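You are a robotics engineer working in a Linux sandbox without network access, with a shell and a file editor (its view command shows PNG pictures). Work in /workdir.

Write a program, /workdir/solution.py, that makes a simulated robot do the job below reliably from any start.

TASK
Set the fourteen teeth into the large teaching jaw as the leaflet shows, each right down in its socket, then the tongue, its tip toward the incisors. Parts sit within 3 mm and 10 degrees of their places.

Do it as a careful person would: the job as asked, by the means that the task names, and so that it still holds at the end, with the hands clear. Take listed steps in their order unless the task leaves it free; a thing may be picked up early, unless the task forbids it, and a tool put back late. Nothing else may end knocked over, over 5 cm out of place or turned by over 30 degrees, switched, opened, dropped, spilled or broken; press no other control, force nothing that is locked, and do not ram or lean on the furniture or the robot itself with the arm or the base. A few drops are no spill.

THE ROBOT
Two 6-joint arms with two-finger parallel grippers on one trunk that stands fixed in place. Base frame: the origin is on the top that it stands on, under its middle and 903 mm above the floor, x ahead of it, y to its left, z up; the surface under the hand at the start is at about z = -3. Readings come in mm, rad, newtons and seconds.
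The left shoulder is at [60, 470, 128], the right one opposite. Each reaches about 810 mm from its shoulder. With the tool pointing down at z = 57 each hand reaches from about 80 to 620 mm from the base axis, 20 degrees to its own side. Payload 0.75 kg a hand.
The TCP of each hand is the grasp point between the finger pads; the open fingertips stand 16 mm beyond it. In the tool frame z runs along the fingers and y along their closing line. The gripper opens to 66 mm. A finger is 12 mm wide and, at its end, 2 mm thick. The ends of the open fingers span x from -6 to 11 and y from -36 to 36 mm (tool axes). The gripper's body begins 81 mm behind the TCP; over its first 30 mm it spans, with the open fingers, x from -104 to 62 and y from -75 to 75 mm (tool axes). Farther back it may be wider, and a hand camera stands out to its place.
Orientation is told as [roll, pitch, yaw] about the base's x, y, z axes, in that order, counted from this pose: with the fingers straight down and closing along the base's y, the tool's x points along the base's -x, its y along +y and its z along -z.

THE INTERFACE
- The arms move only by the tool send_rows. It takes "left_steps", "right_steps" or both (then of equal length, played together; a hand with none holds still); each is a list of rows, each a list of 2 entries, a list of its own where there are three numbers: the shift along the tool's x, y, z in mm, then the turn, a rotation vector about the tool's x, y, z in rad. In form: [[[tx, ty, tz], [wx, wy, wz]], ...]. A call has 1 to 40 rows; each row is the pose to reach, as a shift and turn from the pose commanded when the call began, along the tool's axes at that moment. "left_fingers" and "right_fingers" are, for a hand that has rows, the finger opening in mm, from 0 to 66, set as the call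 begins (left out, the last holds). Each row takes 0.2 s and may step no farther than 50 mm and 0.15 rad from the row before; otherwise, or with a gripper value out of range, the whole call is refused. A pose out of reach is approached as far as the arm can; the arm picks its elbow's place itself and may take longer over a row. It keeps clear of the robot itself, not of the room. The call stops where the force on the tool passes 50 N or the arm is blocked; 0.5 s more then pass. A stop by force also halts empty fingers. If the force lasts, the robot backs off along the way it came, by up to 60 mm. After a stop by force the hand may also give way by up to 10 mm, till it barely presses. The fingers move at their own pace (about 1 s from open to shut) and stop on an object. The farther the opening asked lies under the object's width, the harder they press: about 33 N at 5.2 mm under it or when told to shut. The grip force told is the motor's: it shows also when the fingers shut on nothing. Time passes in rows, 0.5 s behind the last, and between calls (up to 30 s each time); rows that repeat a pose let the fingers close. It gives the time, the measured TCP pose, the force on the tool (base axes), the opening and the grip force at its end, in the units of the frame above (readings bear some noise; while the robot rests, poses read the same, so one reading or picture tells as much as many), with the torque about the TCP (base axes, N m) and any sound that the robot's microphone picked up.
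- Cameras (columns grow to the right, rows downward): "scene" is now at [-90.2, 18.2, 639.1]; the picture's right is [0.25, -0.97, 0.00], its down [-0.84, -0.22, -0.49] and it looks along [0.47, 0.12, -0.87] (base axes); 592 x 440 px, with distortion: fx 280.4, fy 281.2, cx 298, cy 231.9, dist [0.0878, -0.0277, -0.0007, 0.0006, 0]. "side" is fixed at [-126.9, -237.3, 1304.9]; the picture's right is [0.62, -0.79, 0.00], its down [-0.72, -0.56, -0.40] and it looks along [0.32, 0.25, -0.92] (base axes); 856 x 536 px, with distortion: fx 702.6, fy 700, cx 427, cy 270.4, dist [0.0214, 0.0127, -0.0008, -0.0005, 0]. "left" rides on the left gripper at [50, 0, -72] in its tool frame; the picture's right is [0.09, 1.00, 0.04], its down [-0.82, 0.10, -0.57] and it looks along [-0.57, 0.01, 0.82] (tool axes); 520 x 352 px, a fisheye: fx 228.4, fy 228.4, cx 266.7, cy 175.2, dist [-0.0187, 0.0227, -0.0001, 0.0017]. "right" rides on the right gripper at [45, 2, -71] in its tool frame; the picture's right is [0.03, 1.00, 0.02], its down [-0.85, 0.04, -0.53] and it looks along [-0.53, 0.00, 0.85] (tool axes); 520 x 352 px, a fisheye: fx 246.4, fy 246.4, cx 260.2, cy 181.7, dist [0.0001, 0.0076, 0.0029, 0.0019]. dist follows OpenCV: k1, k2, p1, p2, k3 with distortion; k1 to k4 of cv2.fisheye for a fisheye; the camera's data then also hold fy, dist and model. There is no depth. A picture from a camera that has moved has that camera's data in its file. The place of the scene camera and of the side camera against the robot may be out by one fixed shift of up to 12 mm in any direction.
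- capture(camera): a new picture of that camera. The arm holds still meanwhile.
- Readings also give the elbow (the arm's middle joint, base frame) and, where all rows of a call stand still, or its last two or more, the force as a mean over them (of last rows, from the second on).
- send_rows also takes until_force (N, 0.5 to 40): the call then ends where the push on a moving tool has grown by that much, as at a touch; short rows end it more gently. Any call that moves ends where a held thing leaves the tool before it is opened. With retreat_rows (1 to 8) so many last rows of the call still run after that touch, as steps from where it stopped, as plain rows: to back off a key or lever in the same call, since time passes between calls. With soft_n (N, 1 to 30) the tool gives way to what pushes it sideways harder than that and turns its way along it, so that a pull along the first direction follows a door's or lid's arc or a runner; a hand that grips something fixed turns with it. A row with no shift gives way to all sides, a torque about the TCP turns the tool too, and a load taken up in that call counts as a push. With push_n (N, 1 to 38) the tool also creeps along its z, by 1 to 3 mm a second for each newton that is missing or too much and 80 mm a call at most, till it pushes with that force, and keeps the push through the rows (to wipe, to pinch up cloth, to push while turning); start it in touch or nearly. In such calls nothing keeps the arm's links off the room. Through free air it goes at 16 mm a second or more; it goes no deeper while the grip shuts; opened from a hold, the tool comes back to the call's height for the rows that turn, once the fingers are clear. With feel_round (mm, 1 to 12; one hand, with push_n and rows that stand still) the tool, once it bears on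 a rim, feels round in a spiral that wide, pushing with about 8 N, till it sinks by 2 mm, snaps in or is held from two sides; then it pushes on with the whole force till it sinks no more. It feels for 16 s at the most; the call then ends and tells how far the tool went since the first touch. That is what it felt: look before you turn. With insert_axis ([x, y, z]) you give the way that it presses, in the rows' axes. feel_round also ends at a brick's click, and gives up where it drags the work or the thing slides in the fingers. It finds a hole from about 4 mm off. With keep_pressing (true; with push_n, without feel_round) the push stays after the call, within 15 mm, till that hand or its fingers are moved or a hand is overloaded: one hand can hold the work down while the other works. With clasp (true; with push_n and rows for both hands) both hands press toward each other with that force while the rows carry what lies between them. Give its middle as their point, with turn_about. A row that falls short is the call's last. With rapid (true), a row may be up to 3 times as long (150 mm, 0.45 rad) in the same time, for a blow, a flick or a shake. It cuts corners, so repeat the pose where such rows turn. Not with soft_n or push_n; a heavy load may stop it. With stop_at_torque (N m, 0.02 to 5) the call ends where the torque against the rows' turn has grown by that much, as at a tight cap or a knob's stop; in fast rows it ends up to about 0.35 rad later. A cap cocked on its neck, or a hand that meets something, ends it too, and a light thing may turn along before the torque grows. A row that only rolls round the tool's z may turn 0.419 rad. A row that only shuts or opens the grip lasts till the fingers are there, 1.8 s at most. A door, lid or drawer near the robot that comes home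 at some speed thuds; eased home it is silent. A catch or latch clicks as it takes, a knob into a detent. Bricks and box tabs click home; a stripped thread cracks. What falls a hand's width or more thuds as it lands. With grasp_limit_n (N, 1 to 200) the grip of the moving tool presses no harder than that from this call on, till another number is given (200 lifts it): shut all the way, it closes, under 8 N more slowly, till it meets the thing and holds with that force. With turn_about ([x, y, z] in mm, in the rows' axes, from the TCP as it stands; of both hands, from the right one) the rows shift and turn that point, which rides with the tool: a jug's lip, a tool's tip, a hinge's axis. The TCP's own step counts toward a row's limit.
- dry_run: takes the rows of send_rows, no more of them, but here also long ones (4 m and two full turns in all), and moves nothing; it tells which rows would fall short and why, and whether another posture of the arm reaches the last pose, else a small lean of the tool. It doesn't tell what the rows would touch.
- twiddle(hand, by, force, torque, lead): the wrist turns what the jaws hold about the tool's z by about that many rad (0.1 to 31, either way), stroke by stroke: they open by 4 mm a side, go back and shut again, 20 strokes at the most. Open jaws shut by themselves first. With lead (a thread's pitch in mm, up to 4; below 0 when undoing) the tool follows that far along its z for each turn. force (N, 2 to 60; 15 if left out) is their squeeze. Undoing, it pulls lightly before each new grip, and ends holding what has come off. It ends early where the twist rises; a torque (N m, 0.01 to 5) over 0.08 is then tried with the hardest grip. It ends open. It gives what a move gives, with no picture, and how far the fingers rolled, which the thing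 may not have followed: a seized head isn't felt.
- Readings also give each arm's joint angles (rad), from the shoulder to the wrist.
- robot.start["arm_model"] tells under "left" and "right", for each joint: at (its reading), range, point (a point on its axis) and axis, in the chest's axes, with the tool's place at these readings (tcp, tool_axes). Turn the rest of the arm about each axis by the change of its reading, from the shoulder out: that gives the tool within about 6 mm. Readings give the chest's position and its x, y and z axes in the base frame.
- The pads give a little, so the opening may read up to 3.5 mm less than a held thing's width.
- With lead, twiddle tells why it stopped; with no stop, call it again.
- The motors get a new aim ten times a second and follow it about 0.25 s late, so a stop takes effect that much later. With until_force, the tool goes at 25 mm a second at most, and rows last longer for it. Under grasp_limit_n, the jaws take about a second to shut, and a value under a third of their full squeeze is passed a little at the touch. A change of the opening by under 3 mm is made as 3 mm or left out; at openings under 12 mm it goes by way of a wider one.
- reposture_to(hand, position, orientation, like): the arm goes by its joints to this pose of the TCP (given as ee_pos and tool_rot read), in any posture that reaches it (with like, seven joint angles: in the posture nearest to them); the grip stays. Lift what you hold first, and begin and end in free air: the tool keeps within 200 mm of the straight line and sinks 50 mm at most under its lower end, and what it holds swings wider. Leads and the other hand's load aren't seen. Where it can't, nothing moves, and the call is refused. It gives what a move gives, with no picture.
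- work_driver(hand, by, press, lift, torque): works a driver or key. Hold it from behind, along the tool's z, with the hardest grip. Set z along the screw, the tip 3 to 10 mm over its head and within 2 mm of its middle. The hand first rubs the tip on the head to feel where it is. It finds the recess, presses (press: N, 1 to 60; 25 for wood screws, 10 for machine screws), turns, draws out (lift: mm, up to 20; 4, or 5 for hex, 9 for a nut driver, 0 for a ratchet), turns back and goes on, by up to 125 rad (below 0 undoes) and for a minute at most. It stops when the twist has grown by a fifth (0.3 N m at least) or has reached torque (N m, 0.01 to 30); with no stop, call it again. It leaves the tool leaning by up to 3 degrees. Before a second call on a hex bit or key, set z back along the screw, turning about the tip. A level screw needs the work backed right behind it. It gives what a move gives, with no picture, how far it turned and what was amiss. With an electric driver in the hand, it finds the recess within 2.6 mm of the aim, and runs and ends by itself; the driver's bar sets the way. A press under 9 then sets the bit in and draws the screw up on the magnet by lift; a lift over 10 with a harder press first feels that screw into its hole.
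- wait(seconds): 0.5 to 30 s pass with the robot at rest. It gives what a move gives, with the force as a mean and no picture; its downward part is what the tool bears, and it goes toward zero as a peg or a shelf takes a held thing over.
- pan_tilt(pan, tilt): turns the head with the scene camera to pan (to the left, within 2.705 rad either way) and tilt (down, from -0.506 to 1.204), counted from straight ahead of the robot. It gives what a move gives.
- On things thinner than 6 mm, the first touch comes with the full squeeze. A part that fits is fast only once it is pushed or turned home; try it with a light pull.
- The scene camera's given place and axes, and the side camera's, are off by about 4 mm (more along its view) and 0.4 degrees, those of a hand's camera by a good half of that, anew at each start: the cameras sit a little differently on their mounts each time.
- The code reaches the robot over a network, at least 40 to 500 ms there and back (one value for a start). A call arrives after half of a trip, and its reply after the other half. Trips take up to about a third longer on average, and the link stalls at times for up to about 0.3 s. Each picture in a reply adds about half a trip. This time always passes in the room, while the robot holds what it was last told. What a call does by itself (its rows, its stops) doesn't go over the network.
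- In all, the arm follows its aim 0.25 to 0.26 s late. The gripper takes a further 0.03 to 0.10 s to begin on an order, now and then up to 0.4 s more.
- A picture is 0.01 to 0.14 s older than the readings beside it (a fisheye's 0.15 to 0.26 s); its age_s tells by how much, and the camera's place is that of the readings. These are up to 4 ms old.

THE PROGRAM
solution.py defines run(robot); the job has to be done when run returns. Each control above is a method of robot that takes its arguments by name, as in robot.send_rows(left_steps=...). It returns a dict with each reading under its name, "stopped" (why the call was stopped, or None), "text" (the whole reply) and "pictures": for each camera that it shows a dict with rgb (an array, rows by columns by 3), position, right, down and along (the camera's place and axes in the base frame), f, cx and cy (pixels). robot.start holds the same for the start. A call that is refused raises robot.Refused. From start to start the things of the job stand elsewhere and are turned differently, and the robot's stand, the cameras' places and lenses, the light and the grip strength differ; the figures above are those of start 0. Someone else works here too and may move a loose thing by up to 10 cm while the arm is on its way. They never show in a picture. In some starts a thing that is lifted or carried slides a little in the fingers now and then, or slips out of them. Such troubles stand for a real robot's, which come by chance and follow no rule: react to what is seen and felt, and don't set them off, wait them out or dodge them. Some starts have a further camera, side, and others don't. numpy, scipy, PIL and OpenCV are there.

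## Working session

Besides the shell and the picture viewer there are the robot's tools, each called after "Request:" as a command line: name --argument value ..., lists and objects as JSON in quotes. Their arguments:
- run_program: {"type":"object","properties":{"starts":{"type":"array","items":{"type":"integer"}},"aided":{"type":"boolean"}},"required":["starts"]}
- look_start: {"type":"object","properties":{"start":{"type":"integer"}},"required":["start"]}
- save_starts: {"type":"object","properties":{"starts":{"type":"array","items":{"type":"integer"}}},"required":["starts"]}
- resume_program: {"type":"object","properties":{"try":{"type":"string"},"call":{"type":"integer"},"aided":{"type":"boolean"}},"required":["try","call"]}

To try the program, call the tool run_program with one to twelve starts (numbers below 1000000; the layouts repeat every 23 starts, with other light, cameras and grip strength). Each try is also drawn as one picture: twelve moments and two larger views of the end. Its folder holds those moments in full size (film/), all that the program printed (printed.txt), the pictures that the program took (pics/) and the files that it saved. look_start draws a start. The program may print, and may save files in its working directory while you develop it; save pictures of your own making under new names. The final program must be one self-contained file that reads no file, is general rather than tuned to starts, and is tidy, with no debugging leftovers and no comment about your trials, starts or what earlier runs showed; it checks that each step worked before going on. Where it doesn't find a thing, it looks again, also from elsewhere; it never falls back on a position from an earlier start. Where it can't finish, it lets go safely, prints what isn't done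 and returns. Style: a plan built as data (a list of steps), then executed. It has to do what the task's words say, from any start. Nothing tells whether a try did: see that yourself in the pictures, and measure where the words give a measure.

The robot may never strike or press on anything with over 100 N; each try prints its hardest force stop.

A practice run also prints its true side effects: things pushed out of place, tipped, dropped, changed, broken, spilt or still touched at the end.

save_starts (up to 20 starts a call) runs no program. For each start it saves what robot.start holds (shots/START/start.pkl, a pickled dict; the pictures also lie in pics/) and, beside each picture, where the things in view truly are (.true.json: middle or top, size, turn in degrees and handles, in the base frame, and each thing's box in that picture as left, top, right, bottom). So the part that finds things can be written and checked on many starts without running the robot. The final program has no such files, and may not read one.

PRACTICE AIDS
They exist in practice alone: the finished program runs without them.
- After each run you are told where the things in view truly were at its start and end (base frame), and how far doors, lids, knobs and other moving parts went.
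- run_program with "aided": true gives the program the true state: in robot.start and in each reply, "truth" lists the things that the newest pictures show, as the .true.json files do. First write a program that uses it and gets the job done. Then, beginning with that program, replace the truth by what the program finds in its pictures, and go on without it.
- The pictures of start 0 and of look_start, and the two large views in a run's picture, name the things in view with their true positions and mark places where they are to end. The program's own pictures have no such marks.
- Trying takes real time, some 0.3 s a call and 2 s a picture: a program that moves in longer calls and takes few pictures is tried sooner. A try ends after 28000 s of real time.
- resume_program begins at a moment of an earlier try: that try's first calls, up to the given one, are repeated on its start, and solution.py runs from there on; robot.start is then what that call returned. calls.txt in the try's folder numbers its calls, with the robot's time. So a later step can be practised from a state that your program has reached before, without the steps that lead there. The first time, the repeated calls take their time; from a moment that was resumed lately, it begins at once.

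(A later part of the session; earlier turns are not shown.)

```bash
cd /workdir && cat src/i_planner.py
```

```text
# ---------------------------------------------------------------------- choosing a move

# bare spots of the table where a part can be laid down to be taken anew
SPOTS = np.array([(x, -190) for x in range(-240, 241, 60)])


@dataclass(eq=False)
class Place:
    """A pose in which a part can be left, and how deep it is then sunk into a hole."""

    sort: str  # seat, holder or table
    pose: np.ndarray
    depth: float = 0.0


def seat_places(seats, kit):
    return [Place("seat", pose, (POST_Z if seat.kind == "tongue" else RIM_Z) - pose[2, 3])
            for seat in seats for pose in seat.poses(kit)]


def holder_places(part):
    turns = np.radians(range(0, 360, 180 if part.kind == "tongue" else 90))
    return [Place("holder", frame(rot(UP * turn), (x, y, HOLDER_FLOOR_Z)), HOLDER_Z - HOLDER_FLOOR_Z)
            for kind, x, y in HOLDERS if kind == part.kind for turn in turns]


def table_places(part):
    """A tooth lies there on its lower side. The tongue stands on its peg, or is left to tip onto it."""
    if part.kind == "tongue":
        leanings = [np.eye(3)] if part.pose[2, 2] > -0.3 else [rot(Y_AXIS * lean) for lean in (-1.25, 1.25)]
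    else:
        uppers = [unit(np.r_[part.pose[2, :2], 0])] if abs(part.pose[2, 2]) < 0.95 else [
            X_AXIS, -X_AXIS, Y_AXIS, -Y_AXIS]
        leanings = [rot(np.cross(upper, UP) * np.radians(76 if part.kind == "molar" else 82)) for upper in uppers]
    turned = [rot(UP * turn) @ axes for axes in leanings for turn in np.radians(range(0, 360, 45))]
    heights = [TABLE_Z - min(VERTICES[part.kind] @ axes[2]) for axes in turned]
    return [Place("table", frame(axes, (*(spot - axes[:2, 2] * 30), z)))
            for spot in SPOTS for axes, z in zip(turned, heights)]


@dataclass(eq=False)
class Grip:
    hand: str
    tool: np.ndarray  # in the part's frame
    width: float
    cost: float = 0.0
    doubt: float = 0.0  # the cost of trusting the part's pose in it to hit a hole
    gap: float = 4.0  # between each finger and the part as the hand comes down


def pinch(kind, axes):
    """The tool's pose with these axes where it pinches a crown, and the width between the pads."""
    crown = PIECES[kind][0] @ axes
    weights = [np.exp((side * crown[:, 1] - (side * crown[:, 1]).max()) / 0.4) for side in (1, -1)]
    touches = np.array([weight @ crown / weight.sum() for weight in weights])
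    if kind == "tongue":
        touches += np.outer(-8 - touches @ axes[0], axes[0])
    point = np.r_[touches[:, :2].mean(0), touches[:, 2].max()]
    return frame(axes, axes @ (point - PAD)), np.ptp(crown[:, 1])


def crown_grips(part):
    if part.kind == "tongue":
        ways = product((0, 180), range(-60, 61, 10), (0, -20, 20, -40, 40))
    else:
        spins = [0, 90, 180, 270]
        if part.pose[2, 2] < 0.95:
            level = np.degrees(np.arctan2(part.pose[2, 1], part.pose[2, 0]))
            spins += [level, level + 180]
        ways = product(spins, range(-120, 121, 10), [0])
    grips = []
    for spin, tilt, lean in ways:
        tool, width = pinch(part.kind, rot(X_AXIS * np.radians(lean)) @ tool_axes(*np.radians([spin, tilt])))
        cost = ((tilt - 8) / 35) ** 2 + (lean / 15) ** 2 + 0.4 * (spin % 180 == 90)
        grips += [Grip(hand, tool, width, min(cost, 2 + cost / 4), 4 * (spin % 90 != 0)) for hand in SIDE]
    return grips


def rough_grips(part):
    """Grips from all sides and anywhere along a part, good only to get it out of a tight spot."""
    rings = [piece.reshape(-1, RING, 3) for piece in PIECES[part.kind]]
    skin = np.vstack([np.linspace(a, b, int(abs(a - b).max() / 2) + 1).reshape(-1, 3)
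                      for piece in rings for a, b in zip(piece, piece[1:])])
    length = X_AXIS if part.kind == "tongue" else UP
    turns = (tool_axes(*np.radians(way)) for way in product(range(0, 360, 15), range(-180, 180, 15)))
    grips = []
    for axes in filter(lambda axes: part.pose[2, :3] @ axes[:, 2] < -0.6, turns):
        for along, shallow in product(range(-32, 9, 5), (0, 3)):
            tool = frame(axes, MIDDLES[part.kind] + length * along - axes @ (PAD + shallow * UP))
            x, y, z = carry(inverse(tool), skin).T
            outside = np.maximum(z - FINGERTIP[2], abs(x - PAD[0]) - 5 + 0.28 * (z - FINGERTIP[2]))
            pinched = y[(outside < 0) & (z > 4)]
            if len(pinched) < 10 or np.ptp(pinched) > OPEN - 9:
                continue
            taper = np.ptp(y[outside < 3]) - np.ptp(pinched)
            middle = (pinched.min() + pinched.max()) / 2
            grips += [Grip(hand, shifted(tool, axes[:, 1] * (middle + aside)), np.ptp(pinched),
                           2 * taper + shallow + abs(aside) + abs(along) / 15, np.inf, 2.5)
                      for aside in (0, -2, 2) for hand in SIDE if taper < 1.5]
    return grips


@dataclass(eq=False)
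class Move:
    part: Part
    grip: Grip
    place: Place
    cost: float


class Planner:
    """Finds the next move on a part's best route to one of the goals.

    A route may lead by way of holders or of the bare table, to change the hand or the grip.
    """

    RELAY_COST = 3.0

    def __init__(self, bench, part, grips, held=None):
        """held is the grip in which the part already is, if any."""
        self.part, self.calibration = part, bench.calibration
        self.others = bench.besides(part)
        self.obstacles = bench.obstacles(without=part)
        self.grips = np.array(grips + [held] * bool(held))
        self.taking = np.where(self.grips == held, 0, np.inf) if held else self.strains(part.pose)
        # for each grip: the cost from holding the part in it on, and where to leave it first
        self.onward = np.full(len(self.grips), np.inf)
        self.first = np.full(len(self.grips), None)
        self.relays = []

    def narrow(self, count):
        """Keeps only so many of the grips, of all sorts that can be taken."""
        order = np.argsort(self.taking)[:np.isfinite(self.taking).sum() + 1]
        kept = order[np.unique((np.linspace(0, 1, count) ** 2 * (len(order) - 1)).astype(int))]
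        self.grips, self.taking, self.onward, self.first = (
            column[kept] for column in (self.grips, self.taking, self.onward, self.first))

    def offer(self, place, costs):
        self.first[costs < self.onward] = place
        self.onward = np.minimum(costs, self.onward)

    def vacant(self, place):
        points = carry(place.pose, VERTICES[self.part.kind][::4])
        if place.sort == "table":
            return self.obstacles.clearance(points + 12.5 * UP) >= 12
        return all(other.distance(points + lift * UP).min() > -1.5 for other in self.others for lift in (0, 20, 40))

    def strain(self, grip, pose, gap):
        """How awkward a grip is at a pose, with the fingers opened by a gap on each side."""
        tool, scale = pose @ grip.tool, self.calibration.scale
        if tool[2, 2] > -0.2 or abs(tool[2, 1]) > 0.72:
            return np.inf
        margin = min(joint_margin(self.calibration.joints(grip.hand, shifted(tool, UP * lift)))
                     for lift in (0, 42))
        if margin < 0.03:
            return np.inf
        fingers = np.vstack([finger_points(grip.width * scale + extra) for extra in (0, 2 * gap)])
        finger_room = self.obstacles.clearance(carry(tool, fingers / scale))
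        body_room = self.obstacles.clearance(carry(tool, BODY_POINTS / scale))
        if finger_room < 0 or body_room < 5:
            return np.inf
        return 3 / (finger_room + 0.7) + 15 / body_room + 0.15 / margin

    def strains(self, pose, gap=None):
        return np.array([self.strain(grip, pose, gap or grip.gap) + grip.cost / 2 for grip in self.grips])

    def doubts(self, place):
        return [grip.doubt if place.depth else 0 for grip in self.grips]

    def aim_at(self, goals):
        for place in filter(self.vacant, goals):
            self.offer(place, self.strains(shifted(place.pose, 3 * UP), 2.5) + self.doubts(place))

    def allow(self, places):
        """Lets routes also lead by way of these places."""
        self.relays += [(place, self.strains(shifted(place.pose, -UP))) for place in filter(self.vacant, places)]
        for place, strains in self.relays * 2:
            self.offer(place, strains + self.doubts(place) + self.RELAY_COST + (strains + self.onward).min())

    def best_move(self, whims=0.0):
        costs = self.taking + self.onward + whims
        return Move(self.part, self.grips[costs.argmin()], self.first[costs.argmin()], costs.min())
```

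```bash
cd /workdir && cat src/j_job.py
```

```text
# ------------------------------------------------------------------------------ the job

GRIP_FORCE = 25.0
PAD_GIVE = 1.3  # by which the opening reads less than a held part's width


def present_grip(arm):
    return Grip(arm.hand, inverse(arm.in_hand), (arm.opening + PAD_GIVE) / arm.calibration.scale)


class Job(Bench):
    """The steps of the plan."""

    def __init__(self, robot):
        super().__init__(robot)
        self.random = np.random.default_rng(0)
        self.setbacks = 0  # grows with each move that fills no seat

    def easiest(self, planners):
        """The easiest of the planners' moves, if any; after setbacks, others get a chance too."""
        moves = [planner.best_move(self.random.uniform(0, min(self.setbacks, 4), len(planner.grips)))
                 for planner in planners]
        return min((move for move in moves if np.isfinite(move.cost)), key=lambda move: move.cost, default=None)

    def advance(self, parts, goals):
        """A move that brings one of the parts nearer to one of the goals."""
        planners = [Planner(self, part, crown_grips(part)) for part in parts]
        for planner in planners:
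            planner.aim_at(goals)
        for relays, good_enough in ((holder_places, 7), (table_places, 22)):
            move = self.easiest(planners)
            if move and move.cost < good_enough:
                return move
            for planner in planners:
                planner.allow(relays(planner.part))
        return self.easiest(planners)

    def clear_away(self, parts):
        """A move that lays one of the parts on the bare table, unless it lies there already."""
        planners = []
        for part in parts:
            laid = np.linalg.norm(SPOTS - carry(part.pose, 30 * UP)[:2], axis=1).min() < 12 and part.pose[2, 2] > 0
            if not laid:
                planners.append(Planner(self, part, rough_grips(part)))
                planners[-1].narrow(80)
                planners[-1].aim_at(table_places(part))
        return self.easiest(planners)

    def next_move(self, kind):
        """A move that brings a part of this kind on, or else frees it or its seat."""
        goals, loose = seat_places(self.open_seats([kind]), self.kit), self.loose_parts()
        wanted = [part for part in loose if part.kind == kind]
        if not (wanted and goals):
            return None
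        mouths = np.array([goal.pose[:3, 3] + UP * goal.depth for goal in goals])
        middles = np.array([part.middle for part in wanted])
        return (self.advance(wanted, goals)
                or self.clear_away([part for part in loose if part.distance(mouths).min() < 35])
                or self.clear_away(wanted)
                or self.clear_away([part for part in loose if part.distance(middles).min() < 50]))

    def take(self, arm, part, grip):
        """Grasps and lifts a part; False if it isn't where it was, or the fingers didn't get it."""
        scale, obstacles = self.calibration.scale, self.obstacles(without=part)

        def goal(back=0.0):
            tool = part.pose @ grip.tool
            return shifted(tool, way_out(tool) * back)

        opening = max(np.minimum(grip.width * scale + 2 * grip.gap + np.array([6, 3, 0]), OPEN),
                      key=lambda opening: min(obstacles.clearance(carry(goal(4), finger_points(opening) / scale)), 3))
        if not (self.travel(arm, self.above(arm, goal(38), opening), opening)
                and self.confirm(part, [self.look(arm)])):
            return False
        arm.glide(goal(30))
        arm.settle(goal(30), (1.5, 1.5, 5))
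        if not (arm.glide(goal(), 7) and self.confirm(part, [self.look(arm)]) and arm.settle(goal(), 1.3)):
            arm.back_out()
            return False
        arm.set_fingers(0, grasp_limit_n=GRIP_FORCE)
        note("closed", np.linalg.norm(carry(arm.tool, FINGERTIP) - carry(goal(), FINGERTIP)), arm.opening, grip.width * scale)
        if abs(arm.opening + PAD_GIVE - grip.width * scale) < 2.5 + 0.1 * grip.width:
            in_hand = inverse(arm.tool) @ part.pose
            arm.load, arm.in_hand = part, shifted(in_hand, -Y_AXIS * carry(in_hand @ grip.tool, PAD))
        else:
            arm.set_fingers(opening)
        arm.back_out()
        return arm.still_holds()

    def inspect(self, arm):
        """Measures how the held part sits in the fingers, with both hands' cameras; False if it can't be made out."""
        part, others, side = arm.load, self.besides(arm.load), SIDE[arm.hand]
        spot = max((np.array([side * x, -180, 75]) for x in (50, 110, -10, 170)), key=lambda spot: min(
            [60] + [other.distance(spot * [1, 1, 0] + [[0, 0, 0], [side * 130, 0, 0]]).min() for other in others]))
        axes = tool_axes(-np.pi / 2, 0)
        helper, q = self.vantage([other for other in self.arms.values() if other is not arm],
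                                 spot - 15 * UP, 90 + 90 * side, 25, 230)
        if not (helper and self.travel(arm, self.calibration.joints(arm.hand, frame(axes, spot - axes @ PAD)))
                and self.fly(helper, q, OPEN)):
            return False
        sights = [(view, free_of(view, others)) for view in (self.look(arm), self.look(helper))]
        for swings, slides, spins in (([0], [0], (0, -18, 18)), (range(-90, 91, 15), (-4, 0, 4), [0])):
            guesses = []
            for swing, x, z, spin in product(swings, slides, slides, spins):
                slip = frame(rot(Y_AXIS * np.radians(swing)), PAD + (x, 0, z)) @ frame(origin=-PAD)
                in_hand = slip @ arm.in_hand @ frame(rot(UP * np.radians(spin)))
                guess = Part(part.kind, arm.tool @ in_hand)
                share, _ = fit(guess, sights, play_in(in_hand, (2, 0.5, 2), (3, 8, 3)), (8, 5, 3, 2, 2))
                guesses.append(replace(guess, match=share - abs(swing) / 1000 - abs(spin) / 400))
            best = max(guesses, key=lambda guess: guess.match)
            note("inspect", best.match, frame(origin=-PAD) @ inverse(arm.tool) @ best.pose @ inverse(arm.in_hand) @ frame(origin=PAD))
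            if best.match > 0.65:
                break
        if best.match > 0.45:
            arm.in_hand = inverse(arm.tool) @ best.pose
        return best.match > 0.45

    def sits_still(self, arm):
        """Whether the hand's camera shows the held part where it is thought to be in the fingers."""
        view = self.look(arm)
        seen = Part(arm.load.kind, arm.tool @ arm.in_hand)
        before = seen.points()
        share, count = fit(seen, [(view, free_of(view, self.besides(arm.load)))],
                           play_in(arm.in_hand, (0.5, 0.3, 1), 1), (7, 5, 3, 2, 2))
        note("track", share, count, np.linalg.norm(seen.points() - before, axis=1).max())
        if count < 15:
            return True
        if share < max(0.38, arm.load.match - 0.22) or np.linalg.norm(seen.points() - before, axis=1).max() > 2.5:
            return False
        arm.in_hand, arm.load.match = inverse(arm.tool) @ seen.pose, share
        return True

    def place_on_table(self, arm):
        """Where the held part can be laid down, if anywhere."""
        planner = Planner(self, arm.load, [], present_grip(arm))
        planner.aim_at(table_places(Part(arm.load.kind, frame(TOOL_DOWN) @ arm.in_hand)))
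        move = self.easiest([planner])
        return move and move.place

    def reconsider(self, arm, place):
        """The place for the held part: the planned one if the grip still suits it, else another hole, if any."""
        part = arm.load
        planner = Planner(self, part, crown_grips(part), present_grip(arm))
        planner.aim_at([place])
        if not self.easiest([planner]):
            note("replanned")
            planner.aim_at(seat_places(self.open_seats([part.kind]), self.kit))
            planner.allow(holder_places(part))
        move = self.easiest([planner])
        return move and move.place

    def lower(self, arm, place, by_touch=False):
        """Brings the held part down into a place; False as soon as anything isn't as expected."""
        def goal(height):
            return arm.tool_for(place.pose, height)

        def height():
            return (arm.tool @ arm.in_hand)[2, 3] - place.pose[2, 3]

        def steady():
            return (self.sits_still(arm) or by_touch) and arm.still_holds()

        if not self.travel(arm, self.above(arm, goal(place.depth + 32), arm.opening)):
            return False
        self.look(arm)
        arm.load.match = 0.0
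        if not self.kit.jaw_known:
            return False
        if place.sort == "table":
            return arm.glide(goal(5), 8) and arm.glide(goal(1), 4, in_air=False)
        if not (arm.glide(goal(place.depth + 7), 8) and steady()
                and arm.settle(goal(place.depth + 4), (1.2, 1.2, 4), arm.in_hand[:3, 3])):
            return False
        entered = any(arm.glide(goal(place.depth - 8), 4, in_air=False) and height() < place.depth - 4
                      for _ in range(2))
        note("entered", inverse(place.pose) @ arm.tool @ arm.in_hand, place.depth - 1)
        if not (entered and steady()):
            return False
        pressed = all(arm.glide(goal(-push), 5, in_air=False) for push in (0, 2.5, 5))
        note("pressed", inverse(place.pose) @ arm.tool @ arm.in_hand, arm.reply[arm.hand + "_contact_force"][2])
        return pressed and height() < 6  # the fingertips may meet the rim first; then it drops the rest

    def deliver(self, arm, place, unsure):
        """Puts the held part down, trying anew after a hitch; gives the place where it is then."""
        for attempt in range(6):
            if not self.kit.jaw_known:
                motion = self.find_jaw([arm])
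                place = replace(place, pose=motion @ place.pose) if place.sort == "seat" else place
            if place.depth and (unsure or attempt):
                made_out = attempt < 3 and self.inspect(arm)
                if not arm.still_holds():
                    break
                place = made_out and self.reconsider(arm, place) or self.place_on_table(arm) or place
            if self.lower(arm, place, by_touch=attempt > 1):
                return place
            note("hitch")
            if not arm.still_holds():
                break
            arm.back_out(35)
        return None

    def let_go(self, arm):
        arm.set_fingers(arm.opening + PAD_GIVE + 5)
        arm.load = None
        arm.back_out()

    def make(self, move):
        """Makes a move and looks at its outcome; if it fails, finds out where the parts are now."""
        part, arm = move.part, self.arms[move.grip.hand]
        note("==", move.part, arm.hand, "xy"[int(abs(move.grip.tool[1, 1]) > .7)] if not move.grip.doubt else "level" if move.grip.doubt < 9 else "rough", "tilt", np.degrees(np.arctan2(-move.grip.tool[2, 0], -move.grip.tool[2, 2])), "to", move.place.sort, move.place.pose, move.cost)
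        unsure = part.pose[2, 2] < 0.99 or move.place.sort == "holder"
        place = self.take(arm, part, move.grip) and self.deliver(arm, move.place, unsure)
        self.let_go(arm) if arm.load else arm.back_out()
        if place:
            part.pose = place.pose
            views = [self.look(arm)]
            azimuth = np.degrees(np.arctan2(*(views[0].eye - part.middle)[1::-1]))
            views += self.look_at([arm], part.middle, [azimuth + 70 * SIDE[arm.hand] * np.sign(arm.q[5])], 52, 170)
            if self.confirm(part, views, 2, 2, 4):
                note("left", inverse(place.pose @ frame(origin=MIDDLES[part.kind])) @ part.pose @ frame(origin=MIDDLES[part.kind]))
                return True
        note("FAILED")
        self.parts.remove(part)
        self.search(arm, part.middle if place else arm.tool[:3, 3])
        return False

    def set_parts(self, *kinds):
        """Fills the seats of these kinds, one kind after the other."""
        for kind in kinds:
            for _ in range(8 + 4 * len(self.open_seats([kind]))):
                if not self.kit.jaw_known:
                    self.find_jaw(self.arms.values())
                move = self.next_move(kind)
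                if not move:
                    break
                open_before = len(self.open_seats())
                self.setbacks += 0.3 if self.make(move) else 1
                if len(self.open_seats()) < open_before:
                    self.setbacks = 0
        return not self.open_seats(kinds)

    def make_sure(self, *kinds):
        """Looks the jaw over, and sets anew whatever of these kinds doesn't sit right."""
        for _ in range(3):
            self.findable = len(SEATS)
            self.complete_stock(self.tour(ROUND_THE_JAW, origin=shifted(self.kit.jaw, 65 * UP)))
            if not self.open_seats(kinds):
                break
            self.set_parts(*kinds)
        return not self.open_seats(kinds)

    def stand_back(self):
        """Lays down whatever is still held, and takes both hands away."""
        for arm in self.arms.values():
            if arm.still_holds():
                arm.back_out()
                self.lower(arm, self.place_on_table(arm) or table_places(arm.load)[0])
                self.let_go(arm)
            if self.calibration:
                self.fly(arm, Arm.PARKED)


@dataclass
class Step:
    name: str
    action: Callable  # gives whether it worked
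    kinds: tuple = ()
    vital: bool = True  # if not, a later step makes up for what this one leaves undone


PLAN = [Step("find the mat with the jaw", Job.find_kit),
        Step("find the teeth and the tongue", Job.survey),
        Step("set the molars", Job.set_parts, ("molar",), vital=False),
        Step("set the premolars", Job.set_parts, ("premolar",), vital=False),
        Step("set the canines", Job.set_parts, ("canine",), vital=False),
        Step("set the incisors", Job.set_parts, ("incisor",), vital=False),
        Step("get all teeth right down in their sockets", Job.make_sure, TEETH),
        Step("set the tongue", Job.set_parts, ("tongue",), vital=False),
        Step("get all parts to sit in their places", Job.make_sure, (*TEETH, "tongue"))]


def run(robot):
    job = Job(robot)
    try:
        for step in PLAN:
            if not step.action(job, *step.kinds):
                print("Could not" if step.vital else "Could not yet", step.name)
                if step.vital:
                    break
    except robot.Refused as refusal:
        print("The robot refused a call:", refusal)
    job.stand_back()
    for seat in job.open_seats():
        print("Not in place: the", seat.name)
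```

```bash
cd /workdir && cat src/h_bench.py
```

```text
# ------------------------------------------------------------------------ the workbench

# the two scrub tops beside the mat: x range and height
CLOTHS = [((325, 540), 38.0), ((-540, -365), 75.0), ((-540, -430), 145.0)]
# target x and y, azimuth and elevation of the camera in degrees, and distance, for the right hand
SURVEY = [(60, -10, -60, 70, 310), (50, -130, -10, 62, 270), (210, -110, -100, 58, 270),
          (230, -30, -10, 54, 280), (220, -60, 80, 75, 280), (240, 20, 170, 72, 280),
          (210, 100, -90, 72, 270), (40, 120, 0, 64, 270)]
OUTSKIRTS = [(80, -260, 20, 65, 290), (200, -250, 120, 65, 290), (360, -160, 150, 62, 290),
             (400, 0, 200, 62, 290), (380, 140, -110, 68, 290), (150, 150, -40, 80, 250),
             (0, 20, 30, 80, 240)]
ROUND_THE_JAW = [(0, -40, -70, 50, 210), (50, 10, -10, 55, 210), (0, -20, 50, 68, 210)]
SIGHT_TILT = 18.0  # between the tool's z and the clearest line of sight of its camera
SEAT_Z = {"incisor": 27.7, "canine": 20.8, "premolar": 25.2, "molar": 28.7, "tongue": 17.7}


def tool_axes(azimuth, tilt):
    """Fingers down and the camera toward the azimuth, then the tips swung away from it."""
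    return rot(UP * (azimuth + np.pi)) @ rot(-Y_AXIS * tilt) @ TOOL_DOWN


@dataclass(eq=False)
class Seat:
    """Where a part is to end."""

    name: str
    kind: str
    in_jaw: np.ndarray

    def poses(self, kit):
        spins = (0,) if self.kind == "tongue" else (0, np.pi)
        return [kit.jaw @ self.in_jaw @ frame(rot(UP * spin)) for spin in spins]

    def holds(self, part, kit):
        return part.kind == self.kind and any(
            np.linalg.norm(part.middle - carry(pose, MIDDLES[part.kind])) < 2.4
            and np.linalg.norm(rotvec(pose[:3, :3].T @ part.pose[:3, :3])) < np.radians(8)
            for pose in self.poses(kit))


SEATS = [Seat(f"{'right' if x > 0 else 'left'} {kind} in socket {7 - k // 2} from the front", kind,
              frame(rot(UP * turn), (x, y, SEAT_Z[kind])))
         for k, (kind, x, y, turn, _, _) in enumerate(SOCKETS)]
SEATS.append(Seat("tongue", "tongue", frame(rot(-UP * np.pi / 2), (*POST[:2], SEAT_Z["tongue"]))))


class Bench:
    """The robot and all that it knows about the table."""

    def __init__(self, robot):
        self.robot = robot
        self.arms = {hand: Arm(robot, hand) for hand in SIDE}
        self.calibration = None
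        self.kit = Kit()
        self.leaflet = Leaflet()
        self.parts = []
        self.findable = len(SEATS)  # how many parts are worth looking for
        self.neutral = {}  # for a hand, the table's tint in its camera
        self.solid = self.room = self.kit.heights

    def open_seats(self, kinds=tuple(PIECES)):
        return [seat for seat in SEATS
                if seat.kind in kinds and not any(seat.holds(part, self.kit) for part in self.parts)]

    def loose_parts(self):
        return [part for part in self.parts if not any(seat.holds(part, self.kit) for seat in SEATS)]

    def besides(self, *parts):
        return [other for other in self.parts if other not in parts]

    def map_room(self):
        """Maps the heights of the kit, the leaflet and the robot's feet, and of these with the cloths."""
        y, x = np.indices(GRID_SHAPE) + GRID_ORIGIN[::-1, None, None]
        self.solid, sheet = self.kit.heights.copy(), self.leaflet.sheet()
        raise_to_hull(self.solid, np.vstack([sheet, sheet * [1, 1, 0] + [0, 30, 2 * TABLE_Z]]))
        for foot, radius, top in ((np.zeros(3), 55, 700), (shoulder("left"), 95, 160),
                                  (shoulder("right"), 95, 160)):
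            centre = self.calibration.to_kit(frame(origin=foot))[:2, 3]
            self.solid[np.hypot(x - centre[0], y - centre[1]) < radius] = top
        cloths = np.full_like(self.solid, TABLE_Z)
        for (low, high), top in CLOTHS:
            cloths[(x >= low) & (x <= high) & (y > -170) & (y < 190)] = top
        for part in self.parts:  # where a part is seen, the cloth is under it
            beyond = (np.hypot(x - part.middle[0], y - part.middle[1]) - 35).clip(0)
            np.minimum(cloths, part.middle[2] - 12 + beyond, out=cloths, casting="unsafe")
        self.room = np.maximum(self.solid, cloths)

    def obstacles(self, without=None):
        return Obstacles(self.room, self.besides(without, *(arm.load for arm in self.arms.values())))

    def hand_points(self, arm, opening):
        points = np.vstack([finger_points(opening), BODY_POINTS]) / self.calibration.scale
        return np.vstack([points, carry(arm.in_hand, VERTICES[arm.load.kind][::3])]) if arm.load else points

    def above(self, arm, tool, opening):
        """Joint angles over a pose of the tool, just high enough to be clear of everything."""
        obstacles, points = self.obstacles(), self.hand_points(arm, opening)
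        q = self.calibration.joints(arm.hand, tool)
        for _ in range(15):
            if obstacles.clearance(carry(self.calibration.tool(arm.hand, q), points)) < 12:
                q[1] -= 0.015
        return q

    def travel(self, arm, goal, fingers=None):
        """Takes a hand through the air to joint angles, the other one out of its way."""
        for other in self.arms.values():
            if other is not arm and abs(other.q - Arm.PARKED).max() > 0.2:
                self.fly(other, Arm.PARKED)
        return self.fly(arm, goal, fingers)

    def fly(self, arm, goal, fingers=None):
        arm.anchor()
        arm.bias = np.eye(4)
        obstacles = self.obstacles()
        points = self.hand_points(arm, max(arm.opening, fingers or 0))

        def tightness(path):
            return sum((18 - obstacles.clearance(carry(self.calibration.tool(arm.hand, q), points))) ** 2
                       for q in np.vstack([path, (path[1:] + path[:-1]) / 2]))

        raised = [np.array([0, -lift, 0, 0, 0, 0]) for lift in (0, 0.08, 0.16, 0.28, 0.45)]
        return arm.follow(min((arm.sweep([arm.q + lift, goal + lift, goal]) for lift in raised), key=tightness),
                          fingers)

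    def look(self, arm):
        """Takes a picture with a hand's camera and finds out exactly where it was taken from."""
        hand, calibration, kit = arm.hand, self.calibration, self.kit
        view = View(self.robot.capture(camera=hand)["pictures"][hand], kit)
        view.pose = calibration.camera(hand, arm.q)
        mask_hand(view, inverse(calibration.mounts[hand]), arm.opening)
        for holder in filter(lambda holder: holder.load, self.arms.values()):
            holder.load.pose = holder.tool @ holder.in_hand
            if holder is not arm:
                tool = inverse(view.pose) @ holder.tool
                mask_hand(view, frame(tool[:3, :3], tool[:3, 3] * calibration.scale), holder.opening, BODY)
        free = free_of(view, self.parts)
        share, pose, information = locate(view, free, calibration.doubt(hand, arm.q))
        if share > 0.5:
            calibration.learn(hand, arm.q, pose, information)
        view.hand, view.q, view.measured = hand, arm.q, (pose, information * (share > 0.5))
        view.pose = calibration.fuse(hand, arm.q, *view.measured)
        arm.bias = view.pose @ inverse(calibration.camera(hand, arm.q))
        if hand in self.neutral:
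            paint(view, self.neutral[hand])
            kit.jaw_known &= not jaw_has_moved(view, free)
        return view

    def vantage(self, arms, target, azimuth, elevation, distance):
        """An arm and its joint angles for a look at the target, as nearly as asked as can be."""
        obstacles = self.obstacles()
        changes = product(range(-180, 180, 15), (0, -8, 8, -16, 16, -24, -32), (0, 40))
        for turn, rise, back in sorted(changes, key=lambda c: abs(c[0]) / 3 + abs(c[1]) + c[2] / 2):
            axes = tool_axes(np.radians(azimuth + turn), np.radians(90 - SIGHT_TILT - elevation - rise))
            eye = target - (distance + back) * axes @ rot(-Y_AXIS * np.radians(SIGHT_TILT))[:, 2]
            for arm in arms:
                tool = frame(axes, eye - axes @ self.calibration.mount(arm.hand)[:3, 3])
                q = self.calibration.joints(arm.hand, tool)
                if joint_margin(q) > 0.03 and obstacles.clearance(carry(tool, self.hand_points(arm, OPEN))) >= 18:
                    return arm, q
        return None, None

    def look_at(self, arms, target, azimuths, elevation, distance):
        """Views of a target from these directions, as far as one of the arms gets there."""
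        views = []
        for azimuth in azimuths:
            arm, q = self.vantage(arms, np.asarray(target, float), azimuth, elevation, distance)
            if arm:
                self.travel(arm, q, None if arm.load else OPEN)
                views.append(self.look(arm))
        return views

    def tour(self, stops, turn=0, origin=frame(origin=25 * UP)):
        """Views from the stops and from their mirror images; turn shifts their directions."""
        return [view for hand in ("right", "left") for x, y, azimuth, elevation, distance in stops
                for view in self.look_at([self.arms[hand]], carry(origin, (SIDE[hand] * x, y, 0)),
                                         [90 + SIDE[hand] * (azimuth - 90) + turn], elevation, distance)]

    def find_kit(self):
        """Parks the arms and finds the kit with the head's camera."""
        mounts = {}
        for hand, arm in self.arms.items():
            mounts[hand] = measure_mount(self.robot.start, self.robot.start["pictures"][hand], hand)
            arm.anchor()
            arm.follow(arm.sweep([arm.q + [0, -0.2, 0, 0, 0, 0], Arm.PARKED]), OPEN)
        ahead = frame(rot(-UP * np.pi / 2), (350, 0, 0))
        for pan, tilt in ((0, 1.0), (0.25, 0.9), (-0.25, 0.9)):
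            self.robot.pan_tilt(pan=pan, tilt=tilt)
            view = View(self.robot.capture(camera="scene")["pictures"]["scene"], self.kit)
            view.pose = inverse(ahead) @ view.pose
            motion, match = search_plane(view, seen_edges(view, self.kit.edges, view.free), 210, 7)
            if match > 0.17:
                self.calibration = Calibration(ahead @ motion, mounts)
                for arm in self.arms.values():
                    arm.calibration = self.calibration
                self.map_room()
                return True
        return False

    def find_jaw(self, arms):
        """Measures the jaw's place against the mat; gives the motion that it has made."""
        kit, before = self.kit, self.kit.jaw
        kit.jaw_known = False
        riders = self.besides(*self.loose_parts())
        views = self.look_at(arms, carry(before, 30 * UP), (-140, -40), 75, 320)
        best = (0.4, before)
        for searched in [None] + views:
            kit.place_jaw(before)
            if searched:
                kit.place_jaw(search_plane(searched, seen_edges(searched, kit.jaw_edges, free_of(searched, riders)),
                                           111, 3)[0] @ before)
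            moved = [Part(part.kind, kit.jaw @ inverse(before) @ part.pose) for part in riders]
            match = fit_jaw(kit, [(view, free_of(view, moved + self.besides(*riders))) for view in views])
            note("jaw", match, kit.jaw)
            best = max(best, (match, kit.jaw), key=lambda option: option[0])
            if match > 0.65:
                break
        kit.place_jaw(best[1])
        kit.jaw_known, motion = True, kit.jaw @ inverse(before)
        for part in riders:
            part.pose = motion @ part.pose
        self.map_room()
        return motion

    def survey(self):
        """Calibrates the arms and finds the leaflet and the parts."""
        views = self.tour(SURVEY)
        for hand in SIDE:
            self.neutral[hand] = neutral_tint([view for view in views if view.hand == hand])
        for view in views:
            view.pose = self.calibration.fuse(view.hand, view.q, *view.measured)
            paint(view, self.neutral[view.hand])
        self.leaflet = find_leaflet(views)
        self.map_room()
        self.complete_stock(views)
        return bool(self.parts)

    def confirm(self, part, views, aside=1.5, upward=0.4, degrees=2.0):
        """Refines a part's pose within about this leeway; False if the views show that it isn't there."""
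        sights = sights_of(part.middle, views, self.besides(part))
        for rise in (upward, 0.3):  # it can't sink into what it rests on
            seen = Part(part.kind, part.pose)
            leeway = spring(MIDDLES[part.kind], (aside, aside, rise), degrees, part.pose[:3, :3].T)
            share, count = fit(seen, sights, leeway, (7, 5, 3, 2, 2))
            if seen.middle[2] > part.middle[2] - 1:
                break
        moved = np.linalg.norm(seen.middle - part.middle)
        note("confirm", part.kind, len(sights), share, count, moved)
        if share > 0.4 and moved < 3.5 or share > 0.62 and count > 30:
            part.pose = seen.pose
            return True
        return count < 20

    def take_stock(self, views):
        """Forgets the parts that the views show to be gone, and adds those that they show anew."""
        self.parts = [part for part in self.parts if self.confirm(part, views)]
        for seat in self.open_seats() if len(self.parts) < len(SEATS) else ():
            part = Part(seat.kind, seat.poses(self.kit)[0])
            if all(other.distance(part.middle) > 2 for other in self.parts):
                share, count = fit(part, sights_of(part.middle, views, self.parts),
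                                   spring(MIDDLES[part.kind], 0.5, 2), (3, 2, 2))
                if share > 0.55 and count > 30:
                    self.parts.append(part)
        if not any(part.kind == "tongue" for part in self.parts):
            self.parts += find_tongue(views, self.parts, self.solid)
        if sum(part.kind in TEETH for part in self.parts) < len(SOCKETS):
            jaw_base = carry(self.kit.jaw, [[*corner * 1.02, z] for corner in JAW_BASE for z in (0, BASE_Z)])
            self.parts += find_teeth(views, self.parts, self.solid, [self.leaflet.sheet(), jaw_base])
        self.map_room()
        note("stock", len(views), len(self.parts), *self.parts)

    def complete_stock(self, views):
        """Takes stock, with more and more pictures as long as parts are missing."""
        if not self.kit.jaw_known:
            self.find_jaw(self.arms.values())
        self.take_stock(views)
        for stops, turn in ((SURVEY, 40), (OUTSKIRTS, 0), (SURVEY, -70)):
            if len(self.parts) < self.findable:
                views = views + self.tour(stops, turn)
                self.take_stock(views)
        self.findable = len(self.parts)

    def search(self, arm, place):
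        """Takes stock round a place where something wasn't as expected."""
        arms = sorted(self.arms.values(), key=lambda other: other is not arm)
        self.complete_stock(self.look_at(arms, (*place[:2], 25), (-90, -10, 90, 190), 60, 240))
```

```bash
cd /workdir && cat src/f_seeing.py src/e_parts.py
```

```text
# -------------------------------------------------------------------- seeing the parts

TINT_AXES = np.array([[1, 0, -1], [0.5, -1, 0.5], [0.3, 0.4, 0.3]], np.float32).T  # warm, pink, light
BARE_TABLE = np.array(list(product(range(-300, 301, 8), range(-200, -140, 8), [TABLE_Z + 1])))


def tint(rgb):
    return np.log(rgb + np.float32(8)) @ TINT_AXES


def in_sight(view, points):
    return view.pick(view.free, view.project(points)) & clear_sight(view, points)


def neutral_tint(views):
    """The tint in which a camera shows the grey table."""
    colours = [view.pick(view.smooth, view.project(BARE_TABLE[in_sight(view, BARE_TABLE)]))
               for view in views]
    return np.median(tint(np.vstack(colours)), 0)


def paint(view, neutral):
    """Gives a view maps of how much each pixel looks like a tooth and like the tongue."""
    warm, pink, light = np.moveaxis(tint(view.smooth) - neutral, -1, 0)
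    rosy = ramp(pink - 0.15 * warm, 0.015, 0.06)
    glare = np.maximum(ramp(light, 0.15, 0.3), ramp(view.smooth.max(-1), 245.0, 252.0))
    view.ivory = np.maximum(ramp(warm, 0.02, 0.1), 0.6 * glare * ramp(warm, -0.14, -0.07)) * (1 - rosy)
    view.yellow = ramp(warm, 0.24, 0.34) * (1 - ramp(pink, -0.02, 0.02))
    view.red = ramp(warm, 0.15, 0.35) * rosy


def free_of(view, parts):
    """Where a view shows neither its own fingers nor these parts."""
    covered = np.zeros(view.free.shape, np.uint8)
    for part in parts:
        if view.local(part.middle)[2] > 10:
            for piece in PIECES[part.kind]:
                fill_hull(covered, view.project(carry(part.pose, piece[::2])), 1)
    return view.free & (cv2.dilate(covered, np.ones((3, 3))) == 0)


def outline(view, part, free):
    """Points, pixels and outward normals along the part's silhouette, where it can be seen."""
    loops = []
    for piece in PIECES[part.kind]:
        points = carry(part.pose, piece)
        pixels = view.project(points)
        rim = cv2.convexHull(pixels.astype(np.float32), returnPoints=False)[:, 0]
        loop = np.c_[points, pixels][np.r_[rim, rim[0]]]
        length = np.r_[0, np.cumsum(np.linalg.norm(np.diff(loop[:, 3:], axis=0), axis=1))]
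        at = np.linspace(0, length[-1], int(np.clip(length[-1] / 2.5, 12, 70)), endpoint=False)
        loop = np.stack([np.interp(at, length, column) for column in loop.T], 1)
        chords = np.roll(loop[:, 3:], -1, 0) - np.roll(loop[:, 3:], 1, 0)
        loops.append(np.c_[loop, unit(chords)[:, ::-1] * [1, -1]])
    kept = []
    for loop in loops:
        seen = view.pick(free, loop[:, 3:5]) & view.pick(free, loop[:, 3:5] + 2 * loop[:, 5:])
        for other in loops:
            if other is not loop:
                beyond = loop[:, 3:5] @ other[:, 5:].T - (other[:, 3:5] * other[:, 5:]).sum(1)
                seen &= beyond.max(1) > 0.7
        kept.append(loop[seen])
    kept = np.vstack(kept)
    return np.split(kept[clear_sight(view, kept[:, :3] + UP)], [3, 5], 1)


def outline_misses(view, part, free, reach):
    """Along the silhouette: slopes by the part's twist, normals, misses in pixels and trust."""
    points, pixels, normals = outline(view, part, free)
    if len(points) < 6:
        return np.zeros((0, 10))
    offsets, colour, drop = view.profiles(pixels, normals, reach)
    likeness = view.red if part.kind == "tongue" else view.ivory
    inside, outside = (view.pick(likeness, pixels[:, None] + normals[:, None] * (offsets[:, None] + side))
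                       for side in (-1.5, 2))
    strength = np.linalg.norm(drop, axis=-1) / (colour.mean(-1) + 40) * inside * (1 - 0.6 * outside)
    misses, strength = strongest_edges(offsets, strength, reach)
    slopes = view.slopes(points, normals) @ part.pose[:3, :3]
    turns = np.cross(carry(inverse(part.pose), points), slopes) / LEVER
    grain = np.hypot(0.87, 0.5 * np.linalg.norm(slopes, axis=1).mean())  # close up, the model's faults show
    return np.c_[slopes / grain, turns / grain, normals, misses / grain, ramp(strength, 0.008, 0.035)]


def spring(pivot, shifts, degrees, axes=np.eye(3)):
    """Stiffness of a twist that moves the pivot by about these mm and degrees along the axes."""
    motion = np.eye(6)
    motion[:3, 3:] = np.cross(np.eye(3), pivot).T / LEVER
    motion = block_diag(axes.T, axes.T) @ motion
    spread = np.r_[np.broadcast_to(shifts, 3), np.radians(np.broadcast_to(degrees, 3)) * LEVER]
    return motion.T @ np.diag(spread ** -2.0) @ motion


def play_in(in_hand, shifts, degrees):
    """The same for a part that has this pose in the fingers, along the tool's axes."""
    return spring(carry(inverse(in_hand), PAD), shifts, degrees, in_hand[:3, :3].T)


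def fit(part, sights, stiffness, reaches):
    """Moves a part till its silhouette matches in the sights, which are views with their masks.

    Gives the share of the silhouette that matches and the number of samples along it.
    """
    start, share, count = part.pose, 0.0, 0
    for reach in reaches:
        tables = [outline_misses(view, part, free, reach) for view, free in sights]
        table = np.vstack(tables + [np.zeros((0, 10))])
        if len(table) < 12:
            return 0.0, 0
        # every picture may also lie a little aside and show its edges a little too wide
        leeway = block_diag(*[np.c_[t[:, 6:8], np.ones(len(t))] for t in tables if len(t)])
        step, _, misses = robust_step(
            np.c_[table[:, :6], leeway], table[:, 8], table[:, 9], reach,
            block_diag(stiffness, np.eye(leeway.shape[1]) * 12),
            np.r_[twist_between(part.pose, start), np.zeros(leeway.shape[1])])
        part.pose = twisted(part.pose, step[:6])
        share, count = np.mean(table[:, 9] * np.exp(-0.5 * (misses / 0.6) ** 2)), len(table)
    return share, count


def sights_of(place, views, others):
    """The views that show a place from nearby, each with its mask of all other parts."""
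    near = [view for view in views
            if np.linalg.norm(view.eye - place) < 400 and in_sight(view, place[None] + 5 * UP)[0]]
    near.sort(key=lambda view: np.linalg.norm(view.eye - place))
    return [(view, free_of(view, others)) for view in near[:7]]


def best_fit(guesses, sights, reaches=(7, 5, 3, 2, 2)):
    """The guess that can be made to match best."""
    for guess in guesses:
        stands = guess.pose[2, 2] > 0.99 and guess.pose[2, 3] < BASE_Z + 1
        leeway = ((10, 10, 2), (1, 1, 60)) if stands else ((10, 10, 10), (20, 20, 30))
        share, count = fit(guess, sights, spring(MIDDLES[guess.kind], *leeway), reaches)
        guess.match = share * count / (count + 15)
    return max(guesses, key=lambda guess: guess.match)


def resting(kind, axes, middle, kit):
    """A part with its middle at this place; if it is upright, it stands on what is under it."""
    origin = middle - axes @ MIDDLES[kind]
    ground = on_grid(kit.heights, origin)
    if axes[2, 2] > 0.99 and ground <= HOLDER_Z:
        origin[2] = HOLDER_FLOOR_Z if ground == HOLDER_Z else ground
    return Part(kind, frame(axes, origin))


def identify(kinds, axes, middle, sights, kit):
    """The part that matches best of all these kinds, spun any way about the axes' z."""
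    spins = np.radians(np.arange(0, 360, 20) if "tongue" in kinds else np.arange(0, 180, 45))
    for _ in range(2):
        part = best_fit([resting(kind, axes @ rot(UP * spin), middle, kit)
                         for kind in kinds for spin in spins], sights)
        axes, middle = part.pose[:3, :3], part.middle
    return part


class Votes:
    """How well the views agree, cell by cell over the table, that a part is there."""

    CORNER, CELL, SHAPE = np.array([-460, -320, -4]), 4, (231, 141, 28)

    def __init__(self, views, evidence, room):
        """evidence gives for a view a map from -1, against, to 1, and NaN where it can't tell."""
        cells = np.indices(self.SHAPE).reshape(3, -1).T * np.float32(self.CELL) + self.CORNER
        likely = np.flatnonzero(cells[:, 2] > on_grid(cv2.dilate(room, np.ones((5, 5))), cells) + 3)
        maps = [evidence(view) for view in views]
        ayes = sum(view.pick(image, view.project(cells[likely]), np.nan) >= 0
                   for view, image in zip(views, maps))
        likely = likely[ayes > 1]
        cells, total, weights = cells[likely], 0.0, 0.7
        for view, image in zip(views, maps):
            vote = view.pick(image, view.project(cells), np.nan)
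            weight = np.minimum(260 ** 2 / ((cells - view.eye) ** 2).sum(1), 1) * ~np.isnan(vote)
            weight[weight > 0] *= clear_sight(view, cells[weight > 0], 9.0)
            total, weights = total + weight * np.nan_to_num(vote), weights + weight
        self.votes = np.full(self.SHAPE, -0.3, np.float32)
        self.votes.flat[likely] = np.maximum(total / weights, -0.3)

    def at(self, points):
        cells = np.moveaxis((points - self.CORNER) / self.CELL, -1, 0)
        return ndimage.map_coordinates(self.votes, cells, order=1, cval=-0.3)

    def peaks(self, size, count):
        """The middles of the best lumps of about that many mm."""
        lumps = ndimage.gaussian_filter(self.votes, size / 3.5 / self.CELL, mode="constant", cval=-0.3)
        cells = np.argwhere((lumps == ndimage.maximum_filter(lumps, 5)) & (lumps > 0.02))
        return cells[np.argsort(-lumps[tuple(cells.T)])[:count]] * float(self.CELL) + self.CORNER

    def tooth_poses(self, peak):
        """Axes and middles of a tooth that stands, lies or leans through the peak."""
        yield np.eye(3), peak
        body = np.array([(x * r, y * r, z) for x, y in product((-1, 0, 1), repeat=2)
                         for z, r in ((6, 7), (0, 8), (-6, 7), (-14, 5), (-22, 4), (-30, 2))])
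        for tilt, count in ((80, 2), (50, 1), (115, 1), (180, 1)):
            turns = [rot(UP * a) @ rot(Y_AXIS * np.radians(tilt)) for a in np.arange(36) * np.pi / 18]
            options = [(axes, peak + axes[:, 2] * along) for axes in turns for along in range(0, 33, 4)]
            for _ in range(count):
                best = max(options, key=lambda option: self.at(carry(frame(*option), body)).sum())
                options = [option for option in options if option[0][:, 2] @ best[0][:, 2] < 0]
                yield best


def find_teeth(views, known, room, backdrops):
    """The teeth in the views besides the known parts; backdrops are cream outlines to look past."""
    def evidence(view):
        cream = np.zeros(view.free.shape, np.uint8)
        for points in backdrops:
            ahead = points[view.local(points)[:, 2] > 10]
            if len(ahead):
                fill_hull(cream, view.project(ahead), 1)
        vote = np.minimum(np.interp(view.ivory, (0, 0.6, 1), (-1, 0.1, 1)), np.maximum(view.yellow, 1 - cream))
        return np.where(free_of(view, known), vote, np.nan)

    votes, found = Votes(views, evidence, room), []
    for peak in votes.peaks(16, 40):
        if sum(part.kind != "tongue" for part in known + found) >= len(SOCKETS):
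            break
        if any(part.distance(peak) < 9 for part in known + found):
            continue
        sights, options = sights_of(peak, views, known + found), []
        for axes, middle in votes.tooth_poses(peak):
            options.append(identify(TEETH, axes, middle, sights, views[0].kit))
            if options[-1].match > 0.68:
                break
        best = max(options, key=lambda part: part.match + 0.04 * (part is options[0]))
        if best.match > 0.52 and len(sights) > 1 and all(p.distance(best.middle) > 7 for p in known + found):
            found.append(best)
    return found


def find_tongue(views, known, room):
    """The tongue, in a list that is empty if the views don't show it."""
    votes = Votes(views, lambda view: np.where(free_of(view, known), 2 * view.red - 1, np.nan), room)
    kit = views[0].kit
    for peak in votes.peaks(40, 6):
        near = peak + np.array(list(product(range(-60, 61, 4), range(-60, 61, 4), [0])))
        weights = votes.at(near).clip(0)
        middle, sights = weights @ near / weights.sum(), sights_of(peak, views, known)
        for roll in (0, np.pi):
            tongue = identify(["tongue"], rot(X_AXIS * roll), middle, sights, kit)
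            if tongue.match < 0.7:
                leanings = [tongue.pose[:3, :3] @ rot(UP * spin) @ rot(axis * lean) for spin in (0, np.pi)
                            for axis in (X_AXIS, Y_AXIS) for lean in (-1.5, -0.8, -0.3, 0.3, 0.8, 1.5)]
                tongue = best_fit([tongue] + [resting("tongue", axes, middle, kit) for axes in leanings],
                                  sights, (12, 9, 7, 5, 3, 2, 2))
            if tongue.match > 0.52:
                return [tongue]
    return []


@dataclass
class Leaflet:
    """The leaflet that leans behind the mat: the middle of its foot, and its turn."""

    x: float = 0.0
    y: float = 138.0
    turn: float = 0.0
    half_width: float = 270.0
    LEAN, LENGTH = 0.54, 310.0

    def points(self, across, up):
        spots = np.array(list(product(across, [0], up)))
        return spots @ (rot(UP * self.turn) @ rot(-X_AXIS * self.LEAN)).T + [self.x, self.y, TABLE_Z]

    def sheet(self):
        return self.points(np.linspace(-1, 1, 15) * self.half_width, np.linspace(-3, self.LENGTH, 10))


def find_leaflet(views):
    """The leaflet stands where its print looks the same from everywhere, and reaches as far as that."""
    prints = []
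    for view in views:
        light = tint(view.rgb)[..., 2]
        detail = cv2.GaussianBlur(light, (0, 0), 2) - cv2.GaussianBlur(light, (0, 0), 6)
        prints.append(np.tanh(detail / 0.05) * cv2.erode(view.free.astype(np.uint8), np.ones((13, 13))))

    def agreement(leaflet, across):
        points = leaflet.points(across, range(15, 200, 5))
        seen = np.array([view.pick(image, view.project(points)) for view, image in zip(views, prints)])
        return (seen.sum(0) ** 2 - (seen ** 2).sum(0)).reshape(len(across), -1).sum(1)

    leaflet = Leaflet(y=165)
    for ys, turns in ((range(-39, 40, 3), (-4, -2, 0, 2, 4)), (range(-2, 3), (-1.4, -0.7, 0, 0.7, 1.4))):
        leaflet = max((Leaflet(0, leaflet.y + y, leaflet.turn + np.radians(turn)) for y in ys for turn in turns),
                      key=lambda option: agreement(option, range(-150, 151, 7)).sum())
    across = np.arange(-300, 301, 4)
    profile = agreement(leaflet, across)
    middle = across[np.convolve(profile.clip(0, np.median(profile)), np.ones(100), "same").argmax()]
    return Leaflet(*leaflet.points([middle], [0])[0, :2], leaflet.turn, 222.0)


# --------------------------------------------------------------------------- the parts

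RING = 40  # vertices round a piece


def loft(levels, power, cusps=0, depth=0.0, offsets=None):
    """Vertices of a convex piece through rings of (z, half x, half y); cusps wave its top."""
    rings = []
    wave = depth * (0.5 + 0.5 * np.cos(cusps * np.arange(RING) * 2 * np.pi / RING))
    for k, (z, a, b) in enumerate(levels):
        heights = z - wave * max(0, 1 - (len(levels) - 1 - k) / 2)
        rings.append(np.c_[superellipse(a, b, power, RING), heights] + (offsets[k] if offsets else 0))
    return np.vstack(rings)


def tongue_body():
    sections = [(-47.5, 18.5, 7.9, 27.6), (-42.5, 24.2, 11.6, 31.4), (-25.4, 26.6, 12.8, 32.9),
                (0, 25.7, 12.4, 32.2), (20.5, 23.2, 10.8, 30), (34.3, 18.8, 8.6, 27.6),
                (44, 13.1, 6.2, 25.4), (49.8, 3.8, 1.8, 23.1)]
    return loft([s[:3] for s in sections], 3.0, offsets=[Y_AXIS * s[3] for s in sections])[:, [2, 0, 1]]


# Each part is a list of convex pieces, its crown first; z runs up from the root's tip.
PIECES = {
    "incisor": [loft([(31.2, 6.2, 6.7), (36.1, 7.5, 7), (41, 8.1, 6.5), (47.1, 8.2, 5.1),
                      (52.9, 7.5, 3.4), (56.3, 6.2, 2.3)], 2.85),
                loft([(0, 2.4, 3.3), (31.2, 6.2, 6.5)], 2.85)],
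    "canine": [loft([(37.5, 7.9, 8), (43, 9.4, 8.3), (50.7, 10.2, 7.3), (54.9, 9.1, 6.4),
                     (61, 6.4, 4.8), (66.9, 2, 2.5)], 2.8),
               loft([(0, 3.7, 3.8), (37.5, 7.8, 7.7)], 2.8)],
    "premolar": [loft([(32.9, 7.5, 8.4), (37.3, 9.3, 10.3), (43.2, 10.15, 11.4), (49.3, 10.15, 11.3),
                       (53.9, 9, 10.5), (57.4, 7.9, 8.8)], 2.85, 2, 4.6),
                 loft([(0, 3.6, 3.6), (32.9, 7, 8.7)], 2.85)],
    "molar": [loft([(27.7, 10.5, 10), (33.4, 14.25, 13.55), (39.4, 15.75, 14.7), (44.7, 15.35, 14.5),
                    (48.1, 14.2, 13.2), (51, 12.4, 10.8)], 2.9, 4, 4.4)]
    + [loft([(0, 1.4, 5.6), (27.7, 6, 10.4)], 2.9, offsets=[X_AXIS * 4.1 * side, X_AXIS * 5.2 * side])
       for side in (1, -1)],
    "tongue": [tongue_body(), loft([(0, 12, 3.5), (21, 16, 6)], 3.0)],
}
TEETH = ("molar", "premolar", "canine", "incisor")
VERTICES = {kind: np.vstack(pieces) for kind, pieces in PIECES.items()}
PLANES = {kind: ConvexHull(points).equations for kind, points in VERTICES.items()}
MIDDLES = {kind: UP * pieces[0][:, 2].mean() for kind, pieces in PIECES.items()}


@dataclass(eq=False)
class Part:
    kind: str
    pose: np.ndarray
    match: float = 0.0  # the share of its outline that the last pictures bore out

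    @property
    def middle(self):
        """The middle of its crown."""
        return carry(self.pose, MIDDLES[self.kind])

    def points(self):
        return carry(self.pose, VERTICES[self.kind])

    def distance(self, points):
        """About how far points are outside the part's hull."""
        planes = PLANES[self.kind]
        return (carry(inverse(self.pose), points) @ planes[:, :3].T + planes[:, 3]).max(-1)
```

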